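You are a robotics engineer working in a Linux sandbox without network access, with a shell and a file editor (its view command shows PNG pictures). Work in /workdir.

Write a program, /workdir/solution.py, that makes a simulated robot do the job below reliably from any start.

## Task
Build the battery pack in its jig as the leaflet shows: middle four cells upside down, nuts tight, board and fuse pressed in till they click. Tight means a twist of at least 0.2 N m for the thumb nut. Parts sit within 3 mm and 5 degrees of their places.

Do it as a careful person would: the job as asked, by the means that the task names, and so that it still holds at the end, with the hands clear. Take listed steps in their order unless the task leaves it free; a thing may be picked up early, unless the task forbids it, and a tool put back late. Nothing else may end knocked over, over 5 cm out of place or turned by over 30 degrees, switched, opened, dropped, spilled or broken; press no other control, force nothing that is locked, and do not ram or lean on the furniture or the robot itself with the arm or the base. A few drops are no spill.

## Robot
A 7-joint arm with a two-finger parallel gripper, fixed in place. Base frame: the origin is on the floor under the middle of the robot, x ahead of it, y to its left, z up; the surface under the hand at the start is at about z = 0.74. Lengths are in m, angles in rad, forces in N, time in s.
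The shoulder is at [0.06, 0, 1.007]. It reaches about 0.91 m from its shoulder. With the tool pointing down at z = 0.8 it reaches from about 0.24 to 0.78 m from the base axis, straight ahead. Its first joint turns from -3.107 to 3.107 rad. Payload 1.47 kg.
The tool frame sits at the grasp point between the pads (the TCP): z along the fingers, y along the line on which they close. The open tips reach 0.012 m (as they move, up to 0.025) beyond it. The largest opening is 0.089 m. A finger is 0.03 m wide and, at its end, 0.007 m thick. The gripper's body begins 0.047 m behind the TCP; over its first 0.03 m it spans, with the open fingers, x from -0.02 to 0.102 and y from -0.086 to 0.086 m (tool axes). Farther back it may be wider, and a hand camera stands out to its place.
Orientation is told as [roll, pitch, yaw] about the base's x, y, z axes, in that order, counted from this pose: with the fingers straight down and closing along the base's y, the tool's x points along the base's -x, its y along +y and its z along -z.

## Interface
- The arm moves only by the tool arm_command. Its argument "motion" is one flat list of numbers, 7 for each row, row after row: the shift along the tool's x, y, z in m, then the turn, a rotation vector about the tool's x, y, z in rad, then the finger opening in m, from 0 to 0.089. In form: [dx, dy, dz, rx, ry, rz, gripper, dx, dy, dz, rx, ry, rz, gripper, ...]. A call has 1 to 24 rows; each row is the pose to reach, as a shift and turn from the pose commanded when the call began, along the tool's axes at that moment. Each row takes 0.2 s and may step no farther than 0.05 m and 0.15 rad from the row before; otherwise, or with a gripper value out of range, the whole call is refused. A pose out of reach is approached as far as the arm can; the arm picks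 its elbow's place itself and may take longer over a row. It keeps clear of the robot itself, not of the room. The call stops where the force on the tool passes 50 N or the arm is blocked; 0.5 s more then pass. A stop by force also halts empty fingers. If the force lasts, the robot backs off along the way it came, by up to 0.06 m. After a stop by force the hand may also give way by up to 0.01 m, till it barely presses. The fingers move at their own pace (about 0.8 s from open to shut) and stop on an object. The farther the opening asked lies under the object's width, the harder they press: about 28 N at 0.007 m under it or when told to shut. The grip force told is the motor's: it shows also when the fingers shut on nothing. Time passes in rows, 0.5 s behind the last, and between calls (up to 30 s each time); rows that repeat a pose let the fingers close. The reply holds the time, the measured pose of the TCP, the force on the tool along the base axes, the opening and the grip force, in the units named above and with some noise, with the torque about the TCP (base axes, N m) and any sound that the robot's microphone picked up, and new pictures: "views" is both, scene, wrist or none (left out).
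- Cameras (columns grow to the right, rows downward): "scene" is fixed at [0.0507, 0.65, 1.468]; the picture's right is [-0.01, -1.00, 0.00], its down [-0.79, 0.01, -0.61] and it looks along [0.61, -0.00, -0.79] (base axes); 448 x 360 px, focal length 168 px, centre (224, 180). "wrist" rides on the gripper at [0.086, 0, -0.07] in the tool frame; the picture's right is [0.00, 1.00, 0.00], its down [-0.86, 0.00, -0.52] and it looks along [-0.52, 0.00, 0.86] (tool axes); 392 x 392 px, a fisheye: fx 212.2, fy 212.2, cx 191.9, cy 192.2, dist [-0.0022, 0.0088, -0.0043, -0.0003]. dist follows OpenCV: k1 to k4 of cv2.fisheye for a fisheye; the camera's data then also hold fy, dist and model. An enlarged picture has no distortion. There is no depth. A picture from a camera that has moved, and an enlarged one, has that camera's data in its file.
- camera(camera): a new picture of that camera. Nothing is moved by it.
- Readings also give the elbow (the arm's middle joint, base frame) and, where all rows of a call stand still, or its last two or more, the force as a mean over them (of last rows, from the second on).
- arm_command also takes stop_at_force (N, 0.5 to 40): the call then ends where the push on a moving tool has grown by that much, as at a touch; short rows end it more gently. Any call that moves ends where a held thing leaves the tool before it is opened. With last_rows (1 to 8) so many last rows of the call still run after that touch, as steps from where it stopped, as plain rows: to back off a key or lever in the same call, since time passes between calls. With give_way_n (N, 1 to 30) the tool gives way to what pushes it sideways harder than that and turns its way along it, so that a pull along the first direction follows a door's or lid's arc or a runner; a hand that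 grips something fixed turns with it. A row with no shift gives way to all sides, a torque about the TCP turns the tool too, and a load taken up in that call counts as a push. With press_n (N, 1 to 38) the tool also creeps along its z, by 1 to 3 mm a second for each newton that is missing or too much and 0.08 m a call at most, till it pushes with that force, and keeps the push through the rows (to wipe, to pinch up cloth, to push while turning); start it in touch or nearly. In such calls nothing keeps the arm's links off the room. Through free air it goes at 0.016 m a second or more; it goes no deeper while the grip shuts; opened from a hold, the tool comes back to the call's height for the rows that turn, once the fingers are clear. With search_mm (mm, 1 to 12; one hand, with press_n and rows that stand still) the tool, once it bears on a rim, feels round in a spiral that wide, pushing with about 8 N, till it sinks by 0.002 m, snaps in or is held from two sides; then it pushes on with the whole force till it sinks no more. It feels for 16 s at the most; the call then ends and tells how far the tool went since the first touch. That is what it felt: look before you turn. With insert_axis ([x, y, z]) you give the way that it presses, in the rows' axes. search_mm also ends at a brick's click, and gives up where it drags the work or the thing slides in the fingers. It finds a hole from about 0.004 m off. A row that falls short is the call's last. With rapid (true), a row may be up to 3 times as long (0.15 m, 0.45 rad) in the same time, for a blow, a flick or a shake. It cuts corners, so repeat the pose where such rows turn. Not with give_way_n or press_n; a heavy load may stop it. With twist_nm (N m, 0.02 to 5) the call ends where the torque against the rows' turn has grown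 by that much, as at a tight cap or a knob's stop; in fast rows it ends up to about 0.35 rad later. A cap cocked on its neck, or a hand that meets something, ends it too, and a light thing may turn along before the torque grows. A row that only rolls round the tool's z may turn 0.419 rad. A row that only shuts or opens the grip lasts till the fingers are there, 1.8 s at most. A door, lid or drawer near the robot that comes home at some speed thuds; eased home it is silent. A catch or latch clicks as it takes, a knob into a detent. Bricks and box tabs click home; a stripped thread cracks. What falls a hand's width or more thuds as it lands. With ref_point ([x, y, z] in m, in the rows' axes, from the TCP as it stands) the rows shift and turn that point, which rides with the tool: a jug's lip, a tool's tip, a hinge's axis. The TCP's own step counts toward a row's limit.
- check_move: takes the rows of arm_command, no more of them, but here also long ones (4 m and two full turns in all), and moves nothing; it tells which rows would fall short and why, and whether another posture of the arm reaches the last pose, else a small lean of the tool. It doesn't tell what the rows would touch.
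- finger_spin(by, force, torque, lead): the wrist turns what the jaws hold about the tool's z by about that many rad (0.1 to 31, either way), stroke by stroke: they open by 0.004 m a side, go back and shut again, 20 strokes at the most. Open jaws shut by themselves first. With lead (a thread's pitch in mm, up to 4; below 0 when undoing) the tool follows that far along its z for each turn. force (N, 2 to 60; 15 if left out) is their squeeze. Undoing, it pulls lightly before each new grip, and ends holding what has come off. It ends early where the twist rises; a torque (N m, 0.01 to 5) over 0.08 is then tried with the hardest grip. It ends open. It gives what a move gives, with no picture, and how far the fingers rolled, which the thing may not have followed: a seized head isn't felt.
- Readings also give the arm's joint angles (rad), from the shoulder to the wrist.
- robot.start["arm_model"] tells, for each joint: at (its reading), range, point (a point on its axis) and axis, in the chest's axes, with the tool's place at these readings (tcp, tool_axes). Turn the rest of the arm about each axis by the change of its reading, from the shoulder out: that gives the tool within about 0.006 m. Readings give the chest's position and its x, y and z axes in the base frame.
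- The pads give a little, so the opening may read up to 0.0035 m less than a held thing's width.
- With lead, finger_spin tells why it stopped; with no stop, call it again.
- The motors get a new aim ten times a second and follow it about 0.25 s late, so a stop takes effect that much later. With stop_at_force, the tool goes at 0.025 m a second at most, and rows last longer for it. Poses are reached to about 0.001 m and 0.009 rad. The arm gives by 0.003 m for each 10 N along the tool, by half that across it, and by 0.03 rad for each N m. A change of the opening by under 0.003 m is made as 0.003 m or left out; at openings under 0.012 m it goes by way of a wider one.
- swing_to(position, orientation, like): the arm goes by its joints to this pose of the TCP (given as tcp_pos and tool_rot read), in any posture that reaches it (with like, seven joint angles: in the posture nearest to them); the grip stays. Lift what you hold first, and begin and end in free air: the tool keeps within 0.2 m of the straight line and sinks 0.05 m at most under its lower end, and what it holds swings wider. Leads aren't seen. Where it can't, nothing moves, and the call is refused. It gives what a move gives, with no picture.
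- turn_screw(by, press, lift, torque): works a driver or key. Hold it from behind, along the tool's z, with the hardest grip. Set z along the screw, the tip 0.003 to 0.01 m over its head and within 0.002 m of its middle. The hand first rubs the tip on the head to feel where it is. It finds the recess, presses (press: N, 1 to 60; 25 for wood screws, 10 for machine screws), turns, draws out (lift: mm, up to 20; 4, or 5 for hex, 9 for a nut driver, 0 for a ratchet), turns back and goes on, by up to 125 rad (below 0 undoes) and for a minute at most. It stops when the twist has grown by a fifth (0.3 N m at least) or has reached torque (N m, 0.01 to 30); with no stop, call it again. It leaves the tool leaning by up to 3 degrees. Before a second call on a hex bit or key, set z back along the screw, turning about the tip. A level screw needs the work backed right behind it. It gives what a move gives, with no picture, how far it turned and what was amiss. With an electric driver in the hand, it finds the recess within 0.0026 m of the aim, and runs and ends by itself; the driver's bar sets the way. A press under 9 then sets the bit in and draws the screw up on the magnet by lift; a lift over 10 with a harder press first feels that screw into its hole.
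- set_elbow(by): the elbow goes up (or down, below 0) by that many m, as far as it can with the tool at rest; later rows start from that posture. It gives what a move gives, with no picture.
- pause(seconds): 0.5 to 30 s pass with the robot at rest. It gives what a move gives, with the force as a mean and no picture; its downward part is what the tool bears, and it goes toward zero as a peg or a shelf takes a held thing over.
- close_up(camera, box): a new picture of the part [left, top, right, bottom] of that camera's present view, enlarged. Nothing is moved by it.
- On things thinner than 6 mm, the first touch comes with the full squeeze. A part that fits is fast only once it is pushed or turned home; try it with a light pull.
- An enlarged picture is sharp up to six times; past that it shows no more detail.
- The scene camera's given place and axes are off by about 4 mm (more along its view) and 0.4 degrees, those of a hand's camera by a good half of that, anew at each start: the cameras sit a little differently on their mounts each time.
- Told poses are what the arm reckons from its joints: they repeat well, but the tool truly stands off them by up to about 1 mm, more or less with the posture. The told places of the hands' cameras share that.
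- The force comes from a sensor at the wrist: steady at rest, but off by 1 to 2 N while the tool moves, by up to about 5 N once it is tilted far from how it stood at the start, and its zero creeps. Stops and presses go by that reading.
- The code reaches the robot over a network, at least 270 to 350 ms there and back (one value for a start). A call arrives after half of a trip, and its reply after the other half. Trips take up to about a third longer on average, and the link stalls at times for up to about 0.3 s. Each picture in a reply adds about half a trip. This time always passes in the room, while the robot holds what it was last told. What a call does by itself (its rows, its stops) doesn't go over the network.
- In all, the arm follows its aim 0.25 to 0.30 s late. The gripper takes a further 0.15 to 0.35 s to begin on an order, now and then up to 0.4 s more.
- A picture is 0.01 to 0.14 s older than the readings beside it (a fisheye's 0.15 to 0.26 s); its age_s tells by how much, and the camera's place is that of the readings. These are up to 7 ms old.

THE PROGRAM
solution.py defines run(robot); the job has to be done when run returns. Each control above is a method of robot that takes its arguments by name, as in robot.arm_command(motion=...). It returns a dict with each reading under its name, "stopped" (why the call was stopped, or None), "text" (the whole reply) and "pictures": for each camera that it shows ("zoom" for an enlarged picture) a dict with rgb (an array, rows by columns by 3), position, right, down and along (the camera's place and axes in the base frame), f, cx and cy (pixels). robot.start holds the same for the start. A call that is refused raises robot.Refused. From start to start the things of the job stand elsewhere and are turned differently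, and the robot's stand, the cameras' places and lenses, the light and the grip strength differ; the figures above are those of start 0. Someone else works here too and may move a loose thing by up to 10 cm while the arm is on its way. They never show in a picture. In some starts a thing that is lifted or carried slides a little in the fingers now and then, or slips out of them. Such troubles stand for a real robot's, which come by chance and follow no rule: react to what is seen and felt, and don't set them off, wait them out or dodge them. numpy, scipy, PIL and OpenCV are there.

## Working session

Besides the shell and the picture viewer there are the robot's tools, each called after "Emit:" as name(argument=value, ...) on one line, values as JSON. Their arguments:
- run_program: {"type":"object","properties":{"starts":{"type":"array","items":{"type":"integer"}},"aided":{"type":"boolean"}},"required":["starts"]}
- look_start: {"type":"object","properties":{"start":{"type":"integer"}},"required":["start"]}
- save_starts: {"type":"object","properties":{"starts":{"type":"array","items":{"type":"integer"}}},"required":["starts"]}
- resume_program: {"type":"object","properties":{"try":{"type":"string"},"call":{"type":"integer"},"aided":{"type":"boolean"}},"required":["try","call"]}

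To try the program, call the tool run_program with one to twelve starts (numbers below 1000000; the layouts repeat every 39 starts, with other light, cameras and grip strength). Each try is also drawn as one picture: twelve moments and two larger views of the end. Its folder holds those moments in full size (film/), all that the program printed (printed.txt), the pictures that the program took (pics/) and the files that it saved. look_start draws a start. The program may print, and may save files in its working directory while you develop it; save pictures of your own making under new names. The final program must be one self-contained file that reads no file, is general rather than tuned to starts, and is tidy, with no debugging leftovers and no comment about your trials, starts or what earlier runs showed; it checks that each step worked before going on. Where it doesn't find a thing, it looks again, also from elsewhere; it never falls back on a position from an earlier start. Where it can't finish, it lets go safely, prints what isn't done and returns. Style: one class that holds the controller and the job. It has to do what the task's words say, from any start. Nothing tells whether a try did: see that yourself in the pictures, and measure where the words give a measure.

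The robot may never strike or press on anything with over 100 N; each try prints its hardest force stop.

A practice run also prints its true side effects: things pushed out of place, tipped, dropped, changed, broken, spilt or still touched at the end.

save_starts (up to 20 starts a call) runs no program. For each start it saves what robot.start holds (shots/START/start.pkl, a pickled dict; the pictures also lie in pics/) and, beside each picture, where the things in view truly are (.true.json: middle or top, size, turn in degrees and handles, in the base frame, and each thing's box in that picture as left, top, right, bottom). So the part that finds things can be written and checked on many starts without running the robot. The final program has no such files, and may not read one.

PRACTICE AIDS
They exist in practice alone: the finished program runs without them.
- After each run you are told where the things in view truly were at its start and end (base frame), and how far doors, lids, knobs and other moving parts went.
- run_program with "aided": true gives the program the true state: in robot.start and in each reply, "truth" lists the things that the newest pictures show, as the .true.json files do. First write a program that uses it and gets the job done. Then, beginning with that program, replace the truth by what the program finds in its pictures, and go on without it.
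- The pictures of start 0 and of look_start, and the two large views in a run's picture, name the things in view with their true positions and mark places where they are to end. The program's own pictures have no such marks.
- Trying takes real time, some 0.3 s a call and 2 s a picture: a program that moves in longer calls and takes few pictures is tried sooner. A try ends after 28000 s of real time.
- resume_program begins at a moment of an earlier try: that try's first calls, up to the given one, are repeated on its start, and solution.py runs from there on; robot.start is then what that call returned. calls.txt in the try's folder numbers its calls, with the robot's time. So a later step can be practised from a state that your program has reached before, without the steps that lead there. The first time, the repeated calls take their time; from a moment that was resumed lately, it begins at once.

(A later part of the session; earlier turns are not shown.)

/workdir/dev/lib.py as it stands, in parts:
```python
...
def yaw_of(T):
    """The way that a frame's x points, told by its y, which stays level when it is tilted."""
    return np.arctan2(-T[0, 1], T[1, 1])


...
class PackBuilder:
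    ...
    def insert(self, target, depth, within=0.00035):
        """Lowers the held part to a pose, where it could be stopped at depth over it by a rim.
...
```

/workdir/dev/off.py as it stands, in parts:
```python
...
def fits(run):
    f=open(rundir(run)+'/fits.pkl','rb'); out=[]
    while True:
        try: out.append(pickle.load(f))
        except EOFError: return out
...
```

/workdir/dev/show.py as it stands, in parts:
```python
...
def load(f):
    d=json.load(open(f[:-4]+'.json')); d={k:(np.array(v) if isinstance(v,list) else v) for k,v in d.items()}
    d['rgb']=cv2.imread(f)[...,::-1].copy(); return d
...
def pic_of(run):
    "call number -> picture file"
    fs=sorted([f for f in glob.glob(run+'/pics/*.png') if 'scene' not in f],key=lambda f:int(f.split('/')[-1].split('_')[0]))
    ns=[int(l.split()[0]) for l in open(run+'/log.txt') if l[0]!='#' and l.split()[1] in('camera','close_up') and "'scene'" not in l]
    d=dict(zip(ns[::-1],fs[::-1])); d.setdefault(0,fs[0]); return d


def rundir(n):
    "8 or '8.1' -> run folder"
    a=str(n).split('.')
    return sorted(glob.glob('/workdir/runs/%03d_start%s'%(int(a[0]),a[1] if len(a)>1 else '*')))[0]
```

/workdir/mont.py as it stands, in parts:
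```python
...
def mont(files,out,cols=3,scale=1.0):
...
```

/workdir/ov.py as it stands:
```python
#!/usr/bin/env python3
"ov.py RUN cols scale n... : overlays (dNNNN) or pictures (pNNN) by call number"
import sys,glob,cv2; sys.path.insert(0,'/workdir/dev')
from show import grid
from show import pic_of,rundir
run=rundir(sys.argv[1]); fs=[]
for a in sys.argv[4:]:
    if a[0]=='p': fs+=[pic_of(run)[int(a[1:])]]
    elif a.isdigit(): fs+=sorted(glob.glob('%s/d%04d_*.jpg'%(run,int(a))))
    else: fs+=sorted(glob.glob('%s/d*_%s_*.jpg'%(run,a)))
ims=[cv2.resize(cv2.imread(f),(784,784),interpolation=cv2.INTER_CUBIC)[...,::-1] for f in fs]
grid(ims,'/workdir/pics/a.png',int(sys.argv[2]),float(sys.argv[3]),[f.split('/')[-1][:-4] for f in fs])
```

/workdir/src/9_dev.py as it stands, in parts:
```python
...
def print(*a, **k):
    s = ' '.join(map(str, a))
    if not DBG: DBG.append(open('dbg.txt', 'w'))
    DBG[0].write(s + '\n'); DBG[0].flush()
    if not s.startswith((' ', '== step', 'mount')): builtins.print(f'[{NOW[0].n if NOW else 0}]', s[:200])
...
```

```bash
cd /workdir; d=runs/040_start120; tail -20 $d/fits.txt; sed -n '/^107 /,$p' $d/log.txt | cut -c1-230 | head -60; ./ov.py 40.120 3 1 p116 p119 p120
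```

```text
  [12] jig jig share 0.91 change [-2.7  0.9  0.4] [-0.   0.  -0.4] at [0.4668 0.3815 0.7909]
  [26] measure cell share 0.83 change [-2.1  0.   0. ] [ 0. -0. -1.] at [0.3622 0.5244 0.775 ] | vs round cell [ 0.2 -0.6  0. ] tilt 0
  [34] hold cell share 0.66 change [-0.5 -0.2 -0.4] [ 0.1 -0.1  0. ] at [0.4316 0.4353 0.8678] | vs round cell [ 0.6 -0.7 -0.2] tilt 1
  [41] sits cell share 0.86 change [0.2 0.6 0.1] [-0.  0.  0.] at [0.4318 0.4352 0.7894] | vs round cell [0.8 0.2 0.4] tilt 0
  [45] measure cell share 0.84 change [-0.1 -1.2  0. ] [ 0.  -0.   3.4] at [0.2555 0.5214 0.779 ] | vs round cell [ 0.5 -0.6  0. ] tilt 0
  [64] measure cell share 0.76 change [-0.1 -1.   0. ] [ 0.  -0.  -0.1] at [0.2736 0.5782 0.779 ] | vs round cell [0.6 0.2 0. ] tilt 0
  [72] hold cell share 0.88 change [ 0.8  0.1 -1.9] [-0.6 -0.4 -0. ] at [0.4154 0.4175 0.8693] | vs round cell [1.4 0.5 1.3] tilt 1
  [79] sits cell share 0.83 change [0.7 0.5 0. ] [-0.   0.1  0. ] at [0.4146 0.4175 0.7894] | vs round cell [ 0.6 -0.5  0.4] tilt 0
  [83] measure cell share 0.83 change [-0.5 -1.2  0. ] [-0.  -0.   0.6] at [0.2181 0.5022 0.779 ] | vs round cell [0.1 0.2 0. ] tilt 0
  [91] hold cell share 0.75 change [-0.5 -0.  -0.4] [ 0.1 -0.1  0. ] at [0.449  0.4165 0.8674] | vs round cell [ 0.  -0.5  0.4] tilt 0
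  [97] sits cell share 0.81 change [0.1 0.8 0.1] [-0.1 -0.  -0. ] at [0.4494 0.4177 0.7894] | vs round cell [ 0.4 -0.3  0.4] tilt 0
  [101] measure cell share 0.79 change [-0.6 -1.5  0. ] [ 0.  -0.  -0.1] at [0.2363 0.5587 0.779 ] | vs round cell [ 0.3 -0.3  0. ] tilt 0
  [121] measure lying cell share 1.00 change [-0.6 -1.2 -0. ] [ 0.  -0.  -1.2] at [0.5021 0.2259 0.7505] | vs round cell [ 0.1 -0.1 -0.5] tilt 90
  [127] measure lying cell share 1.00 change [-0.1 -0.2 -0. ] [ 0. -0.  0.] at [0.502  0.2257 0.7505] | vs round cell [-0.  -0.3 -0.5] tilt 90
  [133] measure lying cell share 1.00 change [-0.1  0.1 -0. ] [ 0. -0. -0.] at [0.5018 0.2258 0.7505] | vs round cell [-0.2 -0.2 -0.5] tilt 90
  [139] measure lying cell share 1.00 change [0.3 0.2 0. ] [-0.  0. -0.] at [0.5021 0.226  0.7505] | vs round cell [ 0.1  0.  -0.5] tilt 90
  [145] measure lying cell share 1.00 change [-0.3  0.2 -0. ] [ 0.  -0.   0.1] at [0.5018 0.2261 0.7505] | vs round cell [-0.2  0.1 -0.5] tilt 90
  [151] measure lying cell share 1.00 change [ 0.5 -0.3  0. ] [ 0.  -0.  -0.1] at [0.5022 0.2259 0.7505] | vs round cell [ 0.2 -0.1 -0.5] tilt 90
107 swing_to {'position': [0.53, 0.35, 0.959], 'orientation': [0.0, 0.003, -2.55], 'like': [0.641, 0.398, -0.0, 1.542, -0.0, 1.199, 0.049]} -> {'t': 197.3, 'tcp_pos': [0.5302, 0.3489, 0.9591], 'tool_rot': [-0.003, 0.002, -2.548], 
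108 arm_command {'rows': 1, 'last': [0.0, -0.0, 0.0, 0.0, -0.0, -0.0, 0.033]} -> {'t': 198.8, 'tcp_pos': [0.5298, 0.3501, 0.9592], 'tool_rot': [-0.003, 0.0, -2.546], 'contact_force': [-0.1, -0.3, -0.2], 'mean force': [-0.11, -0.27
109 arm_command {'rows': 1, 'last': [0.0, -0.0, 0.0, 0.0, -0.0, -0.0, 0.009]} -> {'t': 200.5, 'tcp_pos': [0.5298, 0.3501, 0.959], 'tool_rot': [-0.003, 0.0, -2.546], 'contact_force': [0.3, -0.4, -0.2], 'mean force': [-0.04, -0.33, 
110 arm_command {'rows': 1, 'last': [0.0, -0.0, 0.0, 0.0, -0.0, -0.0, 0.089]} -> {'t': 202.7, 'tcp_pos': [0.5298, 0.3501, 0.959], 'tool_rot': [-0.003, 0.0, -2.546], 'contact_force': [-0.1, -0.5, -0.3], 'mean force': [-0.05, -0.33,
111 camera {'camera': 'wrist'} -> {'taken': ''}
# new clamp lid 1.00 [0.619 0.169 0.758] -53
# new lying cell 0.93 [0.525 0.255 0.75 ] -130
# new lying cell 0.76 [0.483 0.23  0.75 ] 170
112 arm_command {'rows': 3, 'last': [0.008, -0.0001, 0.0201, -0.0, 0.2588, 0.0, 0.089]} -> {'t': 205.9, 'tcp_pos': [0.536, 0.3549, 0.9394], 'tool_rot': [0.002, 0.263, -2.548], 'contact_force': [0.2, 0.5, -0.5], 'finger_gap': 0.088
113 camera {'camera': 'wrist'} -> {'taken': ''}
114 swing_to {'position': [0.508, 0.306, 0.932], 'orientation': [0.0, 0.0, 1.116], 'like': [0.599, 0.271, 0.0, 1.802, -0.0, 1.069, 2.625]} -> {'t': 211.5, 'tcp_pos': [0.5086, 0.3054, 0.9319], 'tool_rot': [0.004, -0.001, 1.115], 'c
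115 camera {'camera': 'wrist'} -> {'taken': ''}
# new clamp lid 0.78 [0.597 0.2   0.758] 127
116 swing_to {'position': [0.485, 0.372, 0.932], 'orientation': [0.0, 0.0, -0.455], 'like': [0.718, 0.345, 0.0, 1.698, -0.0, 1.099, -1.968]} -> {'t': 219.1, 'tcp_pos': [0.4855, 0.3712, 0.9316], 'tool_rot': [0.0, 0.004, -0.459], 'c
117 camera {'camera': 'wrist'} -> {'taken': ''}
118 swing_to {'position': [0.506, 0.225, 0.89], 'orientation': [0.0, 0.262, -0.455], 'like': [0.369, 0.307, 0.018, 1.857, 0.206, 1.162, -2.4]} -> {'t': 225.2, 'tcp_pos': [0.5054, 0.2263, 0.8907], 'tool_rot': [-0.002, 0.264, -0.457
119 arm_command {'rows': 1, 'last': [-0.005, 0.0, 0.0187, 0.0, 0.0, -0.0, 0.089]} -> {'t': 226.3, 'tcp_pos': [0.5054, 0.2262, 0.8712], 'tool_rot': [-0.002, 0.265, -0.457], 'contact_force': [0.3, 0.0, 0.1], 'finger_gap': 0.0888, 'g
120 camera {'camera': 'wrist'} -> {'taken': ''}
# new clamp lid 0.79 [0.595 0.202 0.758] 127
121 close_up {'camera': 'wrist', 'box': [147, 146, 239, 238]} -> {'4.13 times; it has an f, cx and cy of its own': ''}
122 arm_command {'rows': 1, 'last': [0.005, 0.0, -0.0187, 0.0, 0.0, -0.0, 0.089]} -> {'t': 230.1, 'tcp_pos': [0.5058, 0.2254, 0.8905], 'tool_rot': [-0.002, 0.264, -0.457], 'contact_force': [0.2, -0.1, -0.2], 'finger_gap': 0.0888, 
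123 arm_command {'rows': 1, 'last': [-0.0, 0.0, 0.0, 0.0, 0.0, -0.0, 0.089]} -> {'t': 231.2, 'tcp_pos': [0.5058, 0.2256, 0.8904], 'tool_rot': [-0.002, 0.264, -0.457], 'contact_force': [0.2, -0.3, -0.1], 'mean force': [0.22, -0.14,
124 camera {'camera': 'wrist'} -> {'taken': ''}
125 arm_command {'rows': 1, 'last': [-0.0043, -0.0012, 0.0189, 0.0, 0.0, -0.0, 0.089]} -> {'t': 234.4, 'tcp_pos': [0.5043, 0.2257, 0.8717], 'tool_rot': [-0.002, 0.264, -0.457], 'contact_force': [0.1, -0.1, 0.2], 'finger_gap': 0.08
126 camera {'camera': 'wrist'} -> {'taken': ''}
127 close_up {'camera': 'wrist', 'box': [147, 146, 239, 238]} -> {'4.13 times; it has an f, cx and cy of its own': ''}
128 arm_command {'rows': 1, 'last': [0.005, 0.0, -0.0187, 0.0, 0.0, -0.0, 0.089]} -> {'t': 238.4, 'tcp_pos': [0.5042, 0.2248, 0.8906], 'tool_rot': [-0.002, 0.264, -0.457], 'contact_force': [0.1, -0.1, -0.1], 'finger_gap': 0.0888, 
129 arm_command {'rows': 1, 'last': [0.0, 0.0, 0.0, 0.0, 0.0, -0.0, 0.089]} -> {'t': 239.4, 'tcp_pos': [0.5042, 0.2248, 0.8903], 'tool_rot': [-0.002, 0.264, -0.457], 'contact_force': [-0.2, 0.0, -0.1], 'mean force': [0.03, -0.06, 
130 camera {'camera': 'wrist'} -> {'taken': ''}
131 arm_command {'rows': 1, 'last': [-0.005, -0.0002, 0.0187, 0.0, 0.0, -0.0, 0.089]} -> {'t': 242.8, 'tcp_pos': [0.5039, 0.2249, 0.8712], 'tool_rot': [-0.002, 0.265, -0.457], 'contact_force': [-0.1, -0.3, 0.1], 'finger_gap': 0.08
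132 camera {'camera': 'wrist'} -> {'taken': ''}
# new clamp lid 0.79 [0.595 0.201 0.758] 127
133 close_up {'camera': 'wrist', 'box': [147, 146, 239, 238]} -> {'4.13 times; it has an f, cx and cy of its own': ''}
134 arm_command {'rows': 1, 'last': [0.005, 0.0, -0.0187, 0.0, 0.0, -0.0, 0.089]} -> {'t': 246.7, 'tcp_pos': [0.5045, 0.2249, 0.8902], 'tool_rot': [-0.002, 0.264, -0.457], 'contact_force': [0.2, -0.2, 0.1], 'finger_gap': 0.0888, '
135 arm_command {'rows': 1, 'last': [0.0, 0.0, 0.0, 0.0, 0.0, -0.0, 0.089]} -> {'t': 247.7, 'tcp_pos': [0.5044, 0.2249, 0.8901], 'tool_rot': [-0.002, 0.264, -0.457], 'contact_force': [0.0, -0.2, -0.1], 'mean force': [-0.06, -0.23,
136 camera {'camera': 'wrist'} -> {'taken': ''}
137 arm_command {'rows': 1, 'last': [-0.0048, 0.0, 0.0187, 0.0, 0.0, -0.0, 0.089]} -> {'t': 251.0, 'tcp_pos': [0.5038, 0.2248, 0.8714], 'tool_rot': [-0.002, 0.265, -0.457], 'contact_force': [0.1, -0.2, 0.3], 'finger_gap': 0.0888, 
138 camera {'camera': 'wrist'} -> {'taken': ''}
# new clamp lid 0.79 [0.596 0.201 0.758] 127
139 close_up {'camera': 'wrist', 'box': [147, 146, 239, 238]} -> {'4.13 times; it has an f, cx and cy of its own': ''}
140 arm_command {'rows': 1, 'last': [0.005, 0.0, -0.0187, 0.0, 0.0, -0.0, 0.089]} -> {'t': 254.8, 'tcp_pos': [0.5043, 0.2247, 0.8908], 'tool_rot': [-0.002, 0.264, -0.457], 'contact_force': [0.3, -0.3, 0.0], 'finger_gap': 0.0888, '
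141 arm_command {'rows': 1, 'last': [-0.0, 0.0, 0.0, 0.0, 0.0, -0.0, 0.089]} -> {'t': 255.8, 'tcp_pos': [0.5043, 0.2248, 0.8906], 'tool_rot': [-0.002, 0.264, -0.457], 'contact_force': [0.1, -0.2, -0.1], 'mean force': [0.21, -0.24,
142 camera {'camera': 'wrist'} -> {'taken': ''}
# new clamp lid 0.75 [0.595 0.201 0.758] 127
143 arm_command {'rows': 1, 'last': [-0.0051, 0.0003, 0.0187, 0.0, 0.0, -0.0, 0.089]} -> {'t': 259.2, 'tcp_pos': [0.5042, 0.2246, 0.8706], 'tool_rot': [-0.002, 0.265, -0.457], 'contact_force': [0.3, -0.3, 0.0], 'finger_gap': 0.088
144 camera {'camera': 'wrist'} -> {'taken': ''}
145 close_up {'camera': 'wrist', 'box': [147, 146, 239, 238]} -> {'4.13 times; it has an f, cx and cy of its own': ''}
146 arm_command {'rows': 1, 'last': [0.005, 0.0, -0.0187, 0.0, 0.0, -0.0, 0.089]} -> {'t': 263.1, 'tcp_pos': [0.504, 0.2249, 0.8904], 'tool_rot': [-0.002, 0.264, -0.457], 'contact_force': [0.2, -0.5, 0.3], 'finger_gap': 0.0888, 'g
147 arm_command {'rows': 1, 'last': [0.0, 0.0, -0.0, 0.0, 0.0, -0.0, 0.089]} -> {'t': 264.1, 'tcp_pos': [0.504, 0.2249, 0.8902], 'tool_rot': [-0.002, 0.264, -0.457], 'contact_force': [-0.1, -0.3, 0.1], 'mean force': [0.01, -0.37, 
148 camera {'camera': 'wrist'} -> {'taken': ''}
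149 arm_command {'rows': 1, 'last': [-0.0047, -0.0, 0.0188, 0.0, 0.0, -0.0, 0.089]} -> {'t': 267.2, 'tcp_pos': [0.5041, 0.2253, 0.8712], 'tool_rot': [-0.002, 0.265, -0.457], 'contact_force': [0.1, -0.2, -0.2], 'finger_gap': 0.0888
150 camera {'camera': 'wrist'} -> {'taken': ''}
151 close_up {'camera': 'wrist', 'box': [147, 146, 239, 238]} -> {'4.13 times; it has an f, cx and cy of its own': ''}
152 arm_command {'rows': 1, 'last': [0.005, 0.0, -0.0187, 0.0, 0.0, -0.0, 0.089]} -> {'t': 270.9, 'tcp_pos': [0.5038, 0.2255, 0.8902], 'tool_rot': [-0.002, 0.264, -0.457], 'contact_force': [-0.1, -0.3, -0.3], 'finger_gap': 0.0888,
153 arm_command {'rows': 1, 'last': [-0.0, 0.0, 0.0, 0.0, 0.0, -0.0, 0.089]} -> {'t': 272.0, 'tcp_pos': [0.5035, 0.2258, 0.8906], 'tool_rot': [-0.002, 0.264, -0.457], 'contact_force': [0.2, -0.3, 0.3], 'mean force': [0.27, -0.35, 
154 camera {'camera': 'wrist'} -> {'taken': ''}Traceback (most recent call last):
  File "/workdir/./ov.py", line 8, in <module>
    if a[0]=='p': fs+=[pic_of(run)[int(a[1:])]]
                       ~~~~~~~~~~~^^^^^^^^^^^^
KeyError: 116
```

```bash
cd /workdir; ./ov.py 40.120 3 1.3 p115 p117 p120; python3 - <<'E'
import sys; sys.path.insert(0,'dev')
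from off import *
e=fits('40.120')[-1]
for p,T,o in e['things']:
    if p!='cell': print(p,T[:3,3],np.degrees(yaw_of(T)).round(),o)
E
```

```text
jig [0.467 0.381 0.748] -45.0 False
leaflet [0.646 0.443 0.74 ] -44.0 False
tray [0.227 0.577 0.74 ] 117.0 False
upper cell holder [0.578 0.046 0.74 ] -58.0 False
lid rest [0.619 0.169 0.758] -53.0 False
circuit board [0.74  0.214 0.74 ] 116.0 False
short copper strip [0.64  0.287 0.74 ] 71.0 False
fuse [0.862 0.14  0.742] -105.0 False
long copper strip [0.316 0.364 0.74 ] 128.0 False
thumb nut [0.269 0.309 0.74 ] -0.0 False
thumb nut [0.181 0.425 0.74 ] -0.0 False
clamp lid [0.619 0.169 0.758] -53.0 False
lying cell [0.525 0.252 0.75 ] -131.0 True
lying cell [0.482 0.226 0.75 ] 165.0 False
```

View /workdir/pics/a.png

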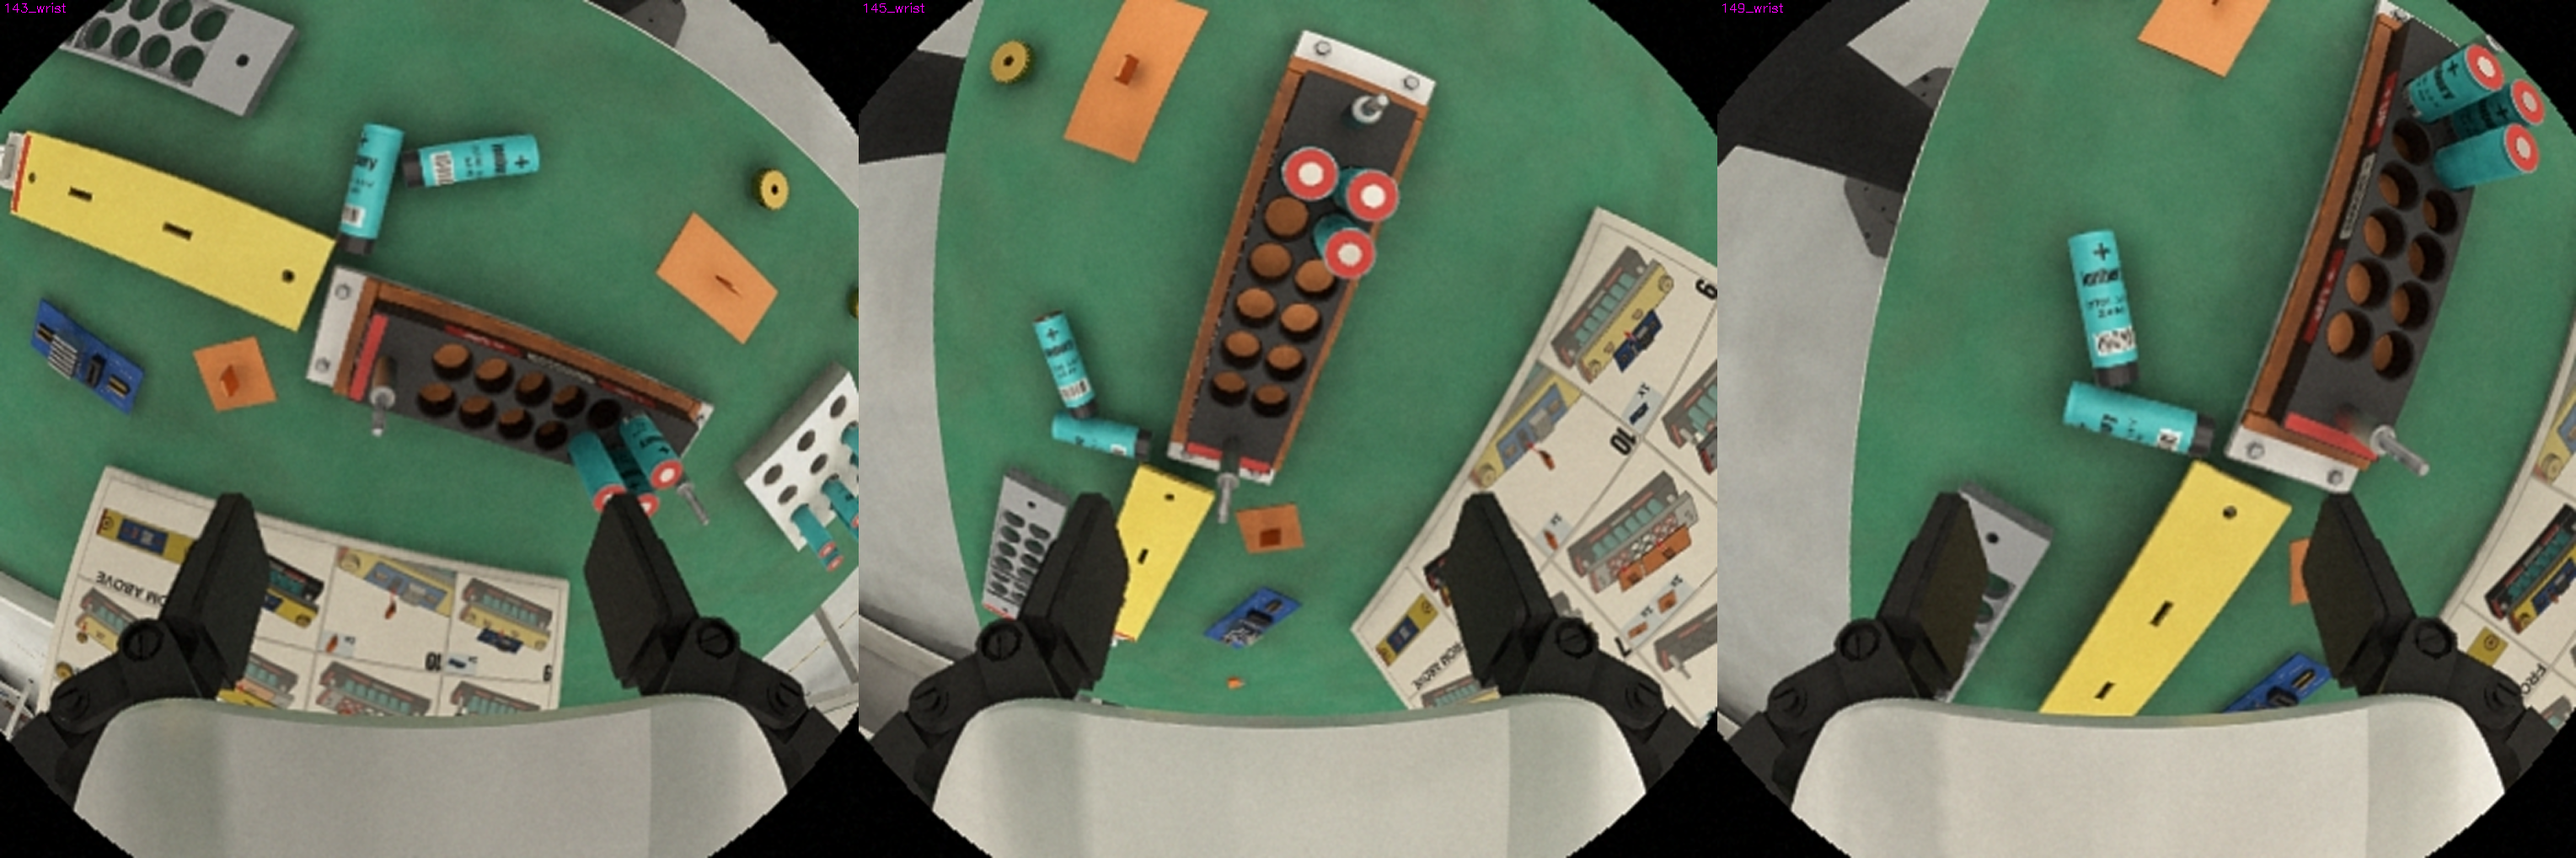

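```bash
cd /workdir; for s in 125 130 132; do echo == $s; cat runs/040_start$s/printed.txt | cut -c1-150; done; python3 - <<'E'
import sys; sys.path.insert(0,'dev')
from off import *
e=fits('40.125')[-1]
print(e['n'])
for p,T,o in e['things']:
    if p!='cell': print(p,T[:3,3],np.degrees(yaw_of(T)).round(),o)
print(sorted(pic_of(rundir('40.125')))[-8:])
E
```

```text
== 125
[52] DROP cell 0.082 0.003
[54] cell 2: the cell slipped out of the fingers
[128] DROP cell -0.068 0.015
[130] cell 4: the cell slipped out of the fingers
[147] cell 4: there is no room to take the lying cell
[153] cell 4: there is no room to take the lying cell
[159] cell 4: there is no room to take the lying cell
[165] cell 4: there is no room to take the lying cell
[171] cell 4: there is no room to take the lying cell
[177] cell 4: there is no room to take the lying cell
[180] == end call 180 t 329.5 cpu 62
== 130
[74] DROP cell -0.083 0.012
[76] cell 2: the cell slipped out of the fingers
[87] cell 2: the lying cell isn't where it was
[92] cell 2: the lying cell isn't where it was
[134] cell 4: the lying cell isn't where it was
[146] DROP cell -0.081 0.001
[148] cell 4: the cell slipped out of the fingers
[159] cell 4: the lying cell isn't where it was
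[268] cell 4: the cell doesn't go in
[387] DROP lying cell -0.024 -0.021
[389] cell 6: the lying cell slipped out of the fingers
[502] DROP lying cell -0.014 0.014
[504] cell 8: the lying cell slipped out of the fingers
[569] cell 10: the lying cell doesn't look like one from near by
[574] cell 10: the lying cell isn't where it was
[587] DROP cell -0.047 -0.01
[589] cell 10: the cell slipped out of the fingers
[683] cell 12: no cell is to be seen
[700] cell 12: the lying cell doesn't look like one from near by
[706] cell 12: the lying cell doesn't look like one from near by
[724] cell 12: the lying cell doesn't look like one from near by
[742] cell 12: the lying cell doesn't look like one from near by
[748] cell 12: the lying cell doesn't look like one from near by
[766] cell 12: the lying cell doesn't look like one from near by
[769] == end call 769 t 1412.9 cpu 144
== 132
[51] DROP cell 0.038 -0.002
[53] cell 2: the cell slipped out of the fingers
[127] DROP cell -0.045 0.023
[129] cell 4: the cell slipped out of the fingers
[241] DROP lying cell -0.084 0.012
[243] cell 6: the lying cell slipped out of the fingers
[354] DROP lying cell -0.023 -0.018
[356] cell 8: the lying cell slipped out of the fingers
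[429] DROP cell -0.084 0.008
[431] cell 10: the cell slipped out of the fingers
[496] cell 11: no cell is to be seen
[534] cell 11: no cell is to be seen
[572] cell 11: no cell is to be seen
[610] cell 11: no cell is to be seen
[648] cell 11: no cell is to be seen
[686] cell 11: no cell is to be seen
[724] cell 11: no cell is to be seen
[726] == end call 726 t 1340.3 cpu 200
177
jig [0.396 0.382 0.748] -45.0 False
tray [0.21  0.598 0.74 ] 113.0 False
leaflet [0.529 0.508 0.74 ] -56.0 False
upper cell holder [0.427 0.115 0.74 ] -44.0 False
clamp lid [0.573 0.12  0.758] -49.0 False
lid rest [0.573 0.12  0.758] -49.0 False
circuit board [0.704 0.127 0.74 ] 159.0 False
short copper strip [0.423 0.464 0.74 ] 57.0 False
fuse [ 0.771 -0.041  0.742] 56.0 False
thumb nut [0.216 0.38  0.74 ] -0.0 False
long copper strip [0.054 0.664 0.74 ] 56.0 False
thumb nut [0.188 0.418 0.74 ] -0.0 False
lying cell [0.343 0.417 0.755] 15.0 False
lying cell [0.475 0.503 0.75 ] 90.0 True
[165, 168, 170, 171, 174, 176, 177, 180]
```

```bash
cd /workdir; python3 - <<'E'
import sys; sys.path.insert(0,'dev')
from off import *
ims=[load(pic_of(rundir('40.125'))[n])['rgb'] for n in (174,176)]
P=pic_of(rundir('40.130')); ns=[n for n in sorted(P) if 690<n<770]; print(ns)
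ims+=[load(P[n])['rgb'] for n in (765,766,)]
mont(ims,'/workdir/pics/a.png',4,1.0)
print([i.shape for i in ims])
E
```

```text
[692, 694, 696, 699, 700, 703, 705, 706, 709, 712, 714, 716, 718, 720, 723, 724, 727, 730, 732, 734, 736, 738, 741, 742, 745, 747, 748, 751, 754, 756, 758, 760, 762, 765, 766, 769]
[(392, 392, 3), (392, 392, 3), (392, 392, 3), (392, 392, 3)]
```

View /workdir/pics/a.png

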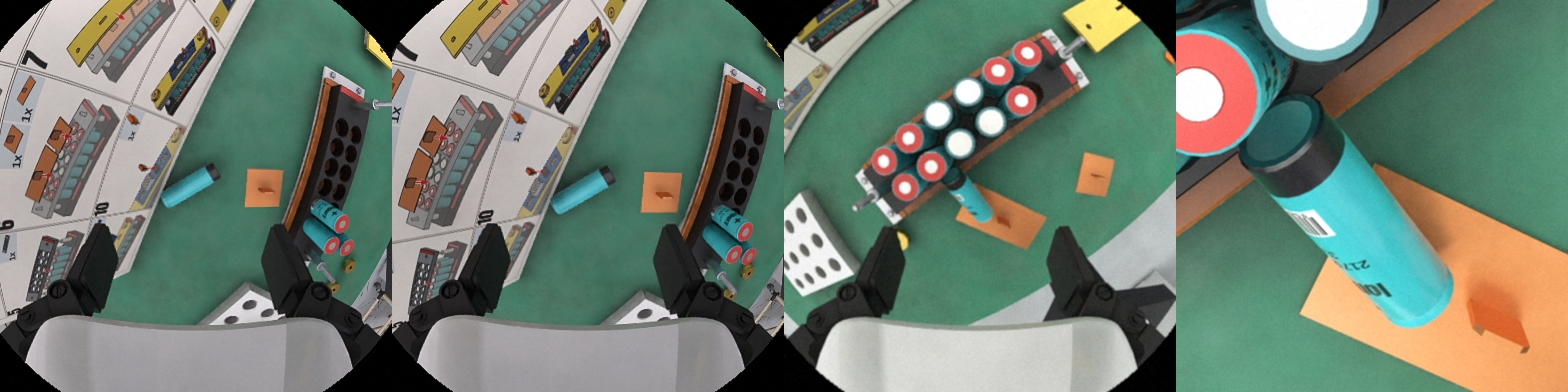

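```bash
cd /workdir; grep -n "perched\|DROP\|slipped" runs/040_start130/dbg.txt | cut -c1-170; grep -n "perched\|DROP\|slipped" runs/040_start132/dbg.txt | cut -c1-170; sed -n '/^def perches/,/^def [a-z_]*(/p;/^def agreement/,/^def [a-z_]*(/p' src/3_vision.py; grep -n PERCHED src/*.py
```

```text
7:DROP cell -0.083 0.012
8:cell 2: the cell slipped out of the fingers
9:   perched 84 lying cell 0.86 [0.316 0.645 0.773] 13.0 True True False
10:   perched 84 lying cell 0.85 [0.316 0.645 0.773] 12.0 True True False
11:   perched 84 lying cell 0.84 [0.316 0.645 0.773] 12.0 True True False
12:   perched 84 lying cell 0.84 [0.316 0.645 0.773] 10.0 True True False
13:   perched 84 lying cell 0.84 [0.316 0.645 0.774] 11.0 True True False
14:   perched 84 lying cell 0.83 [0.316 0.645 0.774] 4.0 True True False
15:   perched 84 lying cell 0.83 [0.316 0.645 0.773] 4.0 True True False
16:   perched 84 lying cell 0.83 [0.316 0.645 0.773] 7.0 True True False
24:DROP cell -0.081 0.001
25:cell 4: the cell slipped out of the fingers
26:   perched 156 lying cell 0.79 [0.316 0.645 0.773] 24.0 True True False
27:   perched 156 lying cell 0.79 [0.316 0.644 0.774] 12.0 True True False
28:   perched 156 lying cell 0.79 [0.316 0.645 0.773] 12.0 True True False
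29:   perched 156 lying cell 0.78 [0.316 0.644 0.774] 30.0 True True False
30:   perched 156 lying cell 0.78 [0.316 0.644 0.774] 13.0 True True False
31:   perched 156 lying cell 0.78 [0.316 0.644 0.774] 3.0 True True False
32:   perched 156 lying cell 0.75 [0.316 0.645 0.773] 16.0 True True False
33:   perched 156 lying cell 0.0 [0.404 0.459 0.749] 25.0 False False True
56:DROP lying cell -0.024 -0.021
58:cell 6: the lying cell slipped out of the fingers
59:   perched 397 lying cell 0.7 [0.386 0.356 0.751] 3.0 True False False
60:   perched 397 lying cell 0.69 [0.386 0.356 0.751] 2.0 True False False
61:   perched 397 lying cell 0.69 [0.386 0.356 0.751] 3.0 True False False
62:   perched 397 lying cell 0.69 [0.386 0.356 0.751] 6.0 True False False
63:   perched 397 lying cell 0.69 [0.386 0.356 0.751] 5.0 True False False
64:   perched 397 lying cell 0.68 [0.386 0.356 0.751] 4.0 True False False
65:   perched 397 lying cell 0.34 [0.384 0.438 0.78 ] 19.0 False True True
66:   perched 397 lying cell 0.21 [0.387 0.444 0.784] 20.0 False True True
73:DROP lying cell -0.014 0.014
74:cell 8: the lying cell slipped out of the fingers
75:   perched 512 lying cell 0.81 [0.415 0.457 0.835] 1.0 False True False
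83:DROP cell -0.047 -0.01
84:cell 10: the cell slipped out of the fingers
85:   perched 597 lying cell 0.81 [0.316 0.645 0.774] 12.0 False True False
7:DROP cell 0.038 -0.002
9:cell 2: the cell slipped out of the fingers
10:   perched 61 lying cell 0.96 [0.448 0.248 0.75 ] 0.0 True False False
11:   perched 61 lying cell 0.96 [0.448 0.248 0.75 ] 1.0 True False False
12:   perched 61 lying cell 0.95 [0.448 0.248 0.75 ] 2.0 True False False
13:   perched 61 lying cell 0.95 [0.448 0.248 0.75 ] 1.0 True False False
14:   perched 61 lying cell 0.95 [0.448 0.248 0.75 ] 3.0 True False False
15:   perched 61 lying cell 0.41 [0.418 0.445 0.764] 9.0 False True True
16:   perched 61 lying cell 0.34 [0.418 0.446 0.764] 9.0 False True True
17:   perched 61 lying cell 0.22 [0.443 0.42  0.785] 11.0 False True True
23:DROP cell -0.045 0.023
24:cell 4: the cell slipped out of the fingers
25:   perched 137 lying cell 0.79 [0.498 0.461 0.75 ] 7.0 True False False
26:   perched 137 lying cell 0.75 [0.498 0.461 0.751] 2.0 True False False
27:   perched 137 lying cell 0.74 [0.498 0.461 0.751] 1.0 True False False
28:   perched 137 lying cell 0.74 [0.498 0.461 0.75 ] 2.0 True False False
29:   perched 137 lying cell 0.74 [0.498 0.461 0.751] 13.0 True False False
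30:   perched 137 lying cell 0.67 [0.591 0.491 0.774] 28.0 False True True
31:   perched 137 lying cell 0.3 [0.462 0.398 0.787] 18.0 False True False
32:   perched 137 lying cell 0.27 [0.462 0.398 0.787] 15.0 False True False
38:DROP lying cell -0.084 0.012
40:cell 6: the lying cell slipped out of the fingers
41:   perched 251 lying cell 0.35 [0.418 0.434 0.759] 3.0 False True True
42:   perched 251 lying cell 0.3 [0.414 0.434 0.76 ] 8.0 False True True
43:   perched 251 lying cell 0.28 [0.481 0.384 0.782] 23.0 False True True
44:   perched 251 lying cell 0.28 [0.416 0.435 0.757] 3.0 False True True
45:   perched 251 lying cell 0.26 [0.423 0.441 0.782] 9.0 False True True
46:   perched 251 lying cell 0.25 [0.481 0.384 0.782] 24.0 False True True
47:   perched 251 lying cell 0.18 [0.414 0.435 0.759] 8.0 False True True
48:   perched 251 lying cell 0.18 [0.407 0.436 0.761] 25.0 False True True
54:DROP lying cell -0.023 -0.018
57:cell 8: the lying cell slipped out of the fingers
58:   perched 364 lying cell 0.3 [0.457 0.381 0.791] 21.0 False True False
59:   perched 364 lying cell 0.28 [0.469 0.381 0.769] 8.0 False True True
60:   perched 364 lying cell 0.27 [0.469 0.378 0.758] 10.0 False True True
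61:   perched 364 lying cell 0.27 [0.454 0.375 0.78 ] 20.0 False True True
62:   perched 364 lying cell 0.26 [0.457 0.381 0.786] 9.0 False True False
63:   perched 364 lying cell 0.22 [0.477 0.393 0.781] 6.0 False True True
64:   perched 364 lying cell 0.2 [0.476 0.395 0.781] 3.0 False True True
65:   perched 364 lying cell 0.18 [0.434 0.408 0.763] 44.0 False True True
71:DROP cell -0.084 0.008
72:cell 10: the cell slipped out of the fingers
73:   perched 439 lying cell 0.89 [0.354 0.389 0.75 ] 0.0 True False False
74:   perched 439 lying cell 0.89 [0.354 0.389 0.75 ] 0.0 True False False
75:   perched 439 lying cell 0.86 [0.354 0.389 0.75 ] 0.0 True False False
76:   perched 439 lying cell 0.85 [0.354 0.389 0.75 ] 0.0 True False False
77:   perched 439 lying cell 0.85 [0.354 0.389 0.75 ] 0.0 True False False
78:   perched 439 lying cell 0.85 [0.354 0.39  0.75 ] 0.0 True False False
79:   perched 439 lying cell 0.27 [0.451 0.375 0.774] 33.0 False True True
80:   perched 439 lying cell 0.0 [0.48  0.365 0.746] 6.0 False False True
def agreement(views, part, poses):
    """How well a part's marks show their colours in all the views, for each of these poses."""
    score = np.clip(poses[:, 2, :3] @ part.rest[2, :3], 0, 1)
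    for view, (points, colours) in product(views, part.marks):
        x, y, z = np.moveaxis(poses[:, :3, :3] @ points.T + poses[:, :3, 3:], 1, 0)
        score = score * (0.1 + 0.9 * (on_plan(view, x + 1j * y, z) & colours > 0).mean(1))
    return score


def perches(views, part, near):
def perches(views, part, near):
    """The poses, high up or leaning and near a given one, at which a part agrees best with these views."""
    starts = [(score, T) for view, height in product(views, np.arange(0.01, 0.11, 0.015))
              for score, T in candidates(view, part, TABLE + height, 0.15)[:5] if apart(T, near) < 0.2]
    random, middle, found = np.random.default_rng(0), pose(*part.corners.mean(0)), []
    steps = [np.array([middle @ twist(step) @ inv(middle) for step in random.normal(0, size, (60, 6)) * PERCHED])
             for size in np.geomspace(2, 0.15, 14)]
    for _, T in sorted(starts, key=lambda start: -start[0])[:30]:
        poses = T[None]
        for step in steps:
            poses = np.vstack([poses, *(poses[:, None] @ step)])
            poses = poses[np.argsort(-agreement(views, part, poses))[:5]]
        found.append(poses[0])
    return sorted(found, key=lambda T: -agreement(views, part, T[None])[0])[:8]


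def trace(view, thing, T, reach):
src/3_vision.py:6:PERCHED = [0.005, 0.005, 0.005, 0.1, 0.1, 0.1]
src/3_vision.py:160:    steps = [np.array([middle @ twist(step) @ inv(middle) for step in random.normal(0, size, (60, 6)) * PERCHED])
src/5_see.py:190:        fits = [fit(views, SimpleNamespace(part=part), T, PERCHED, 0.005) for T in perches(views, part, near)]
```

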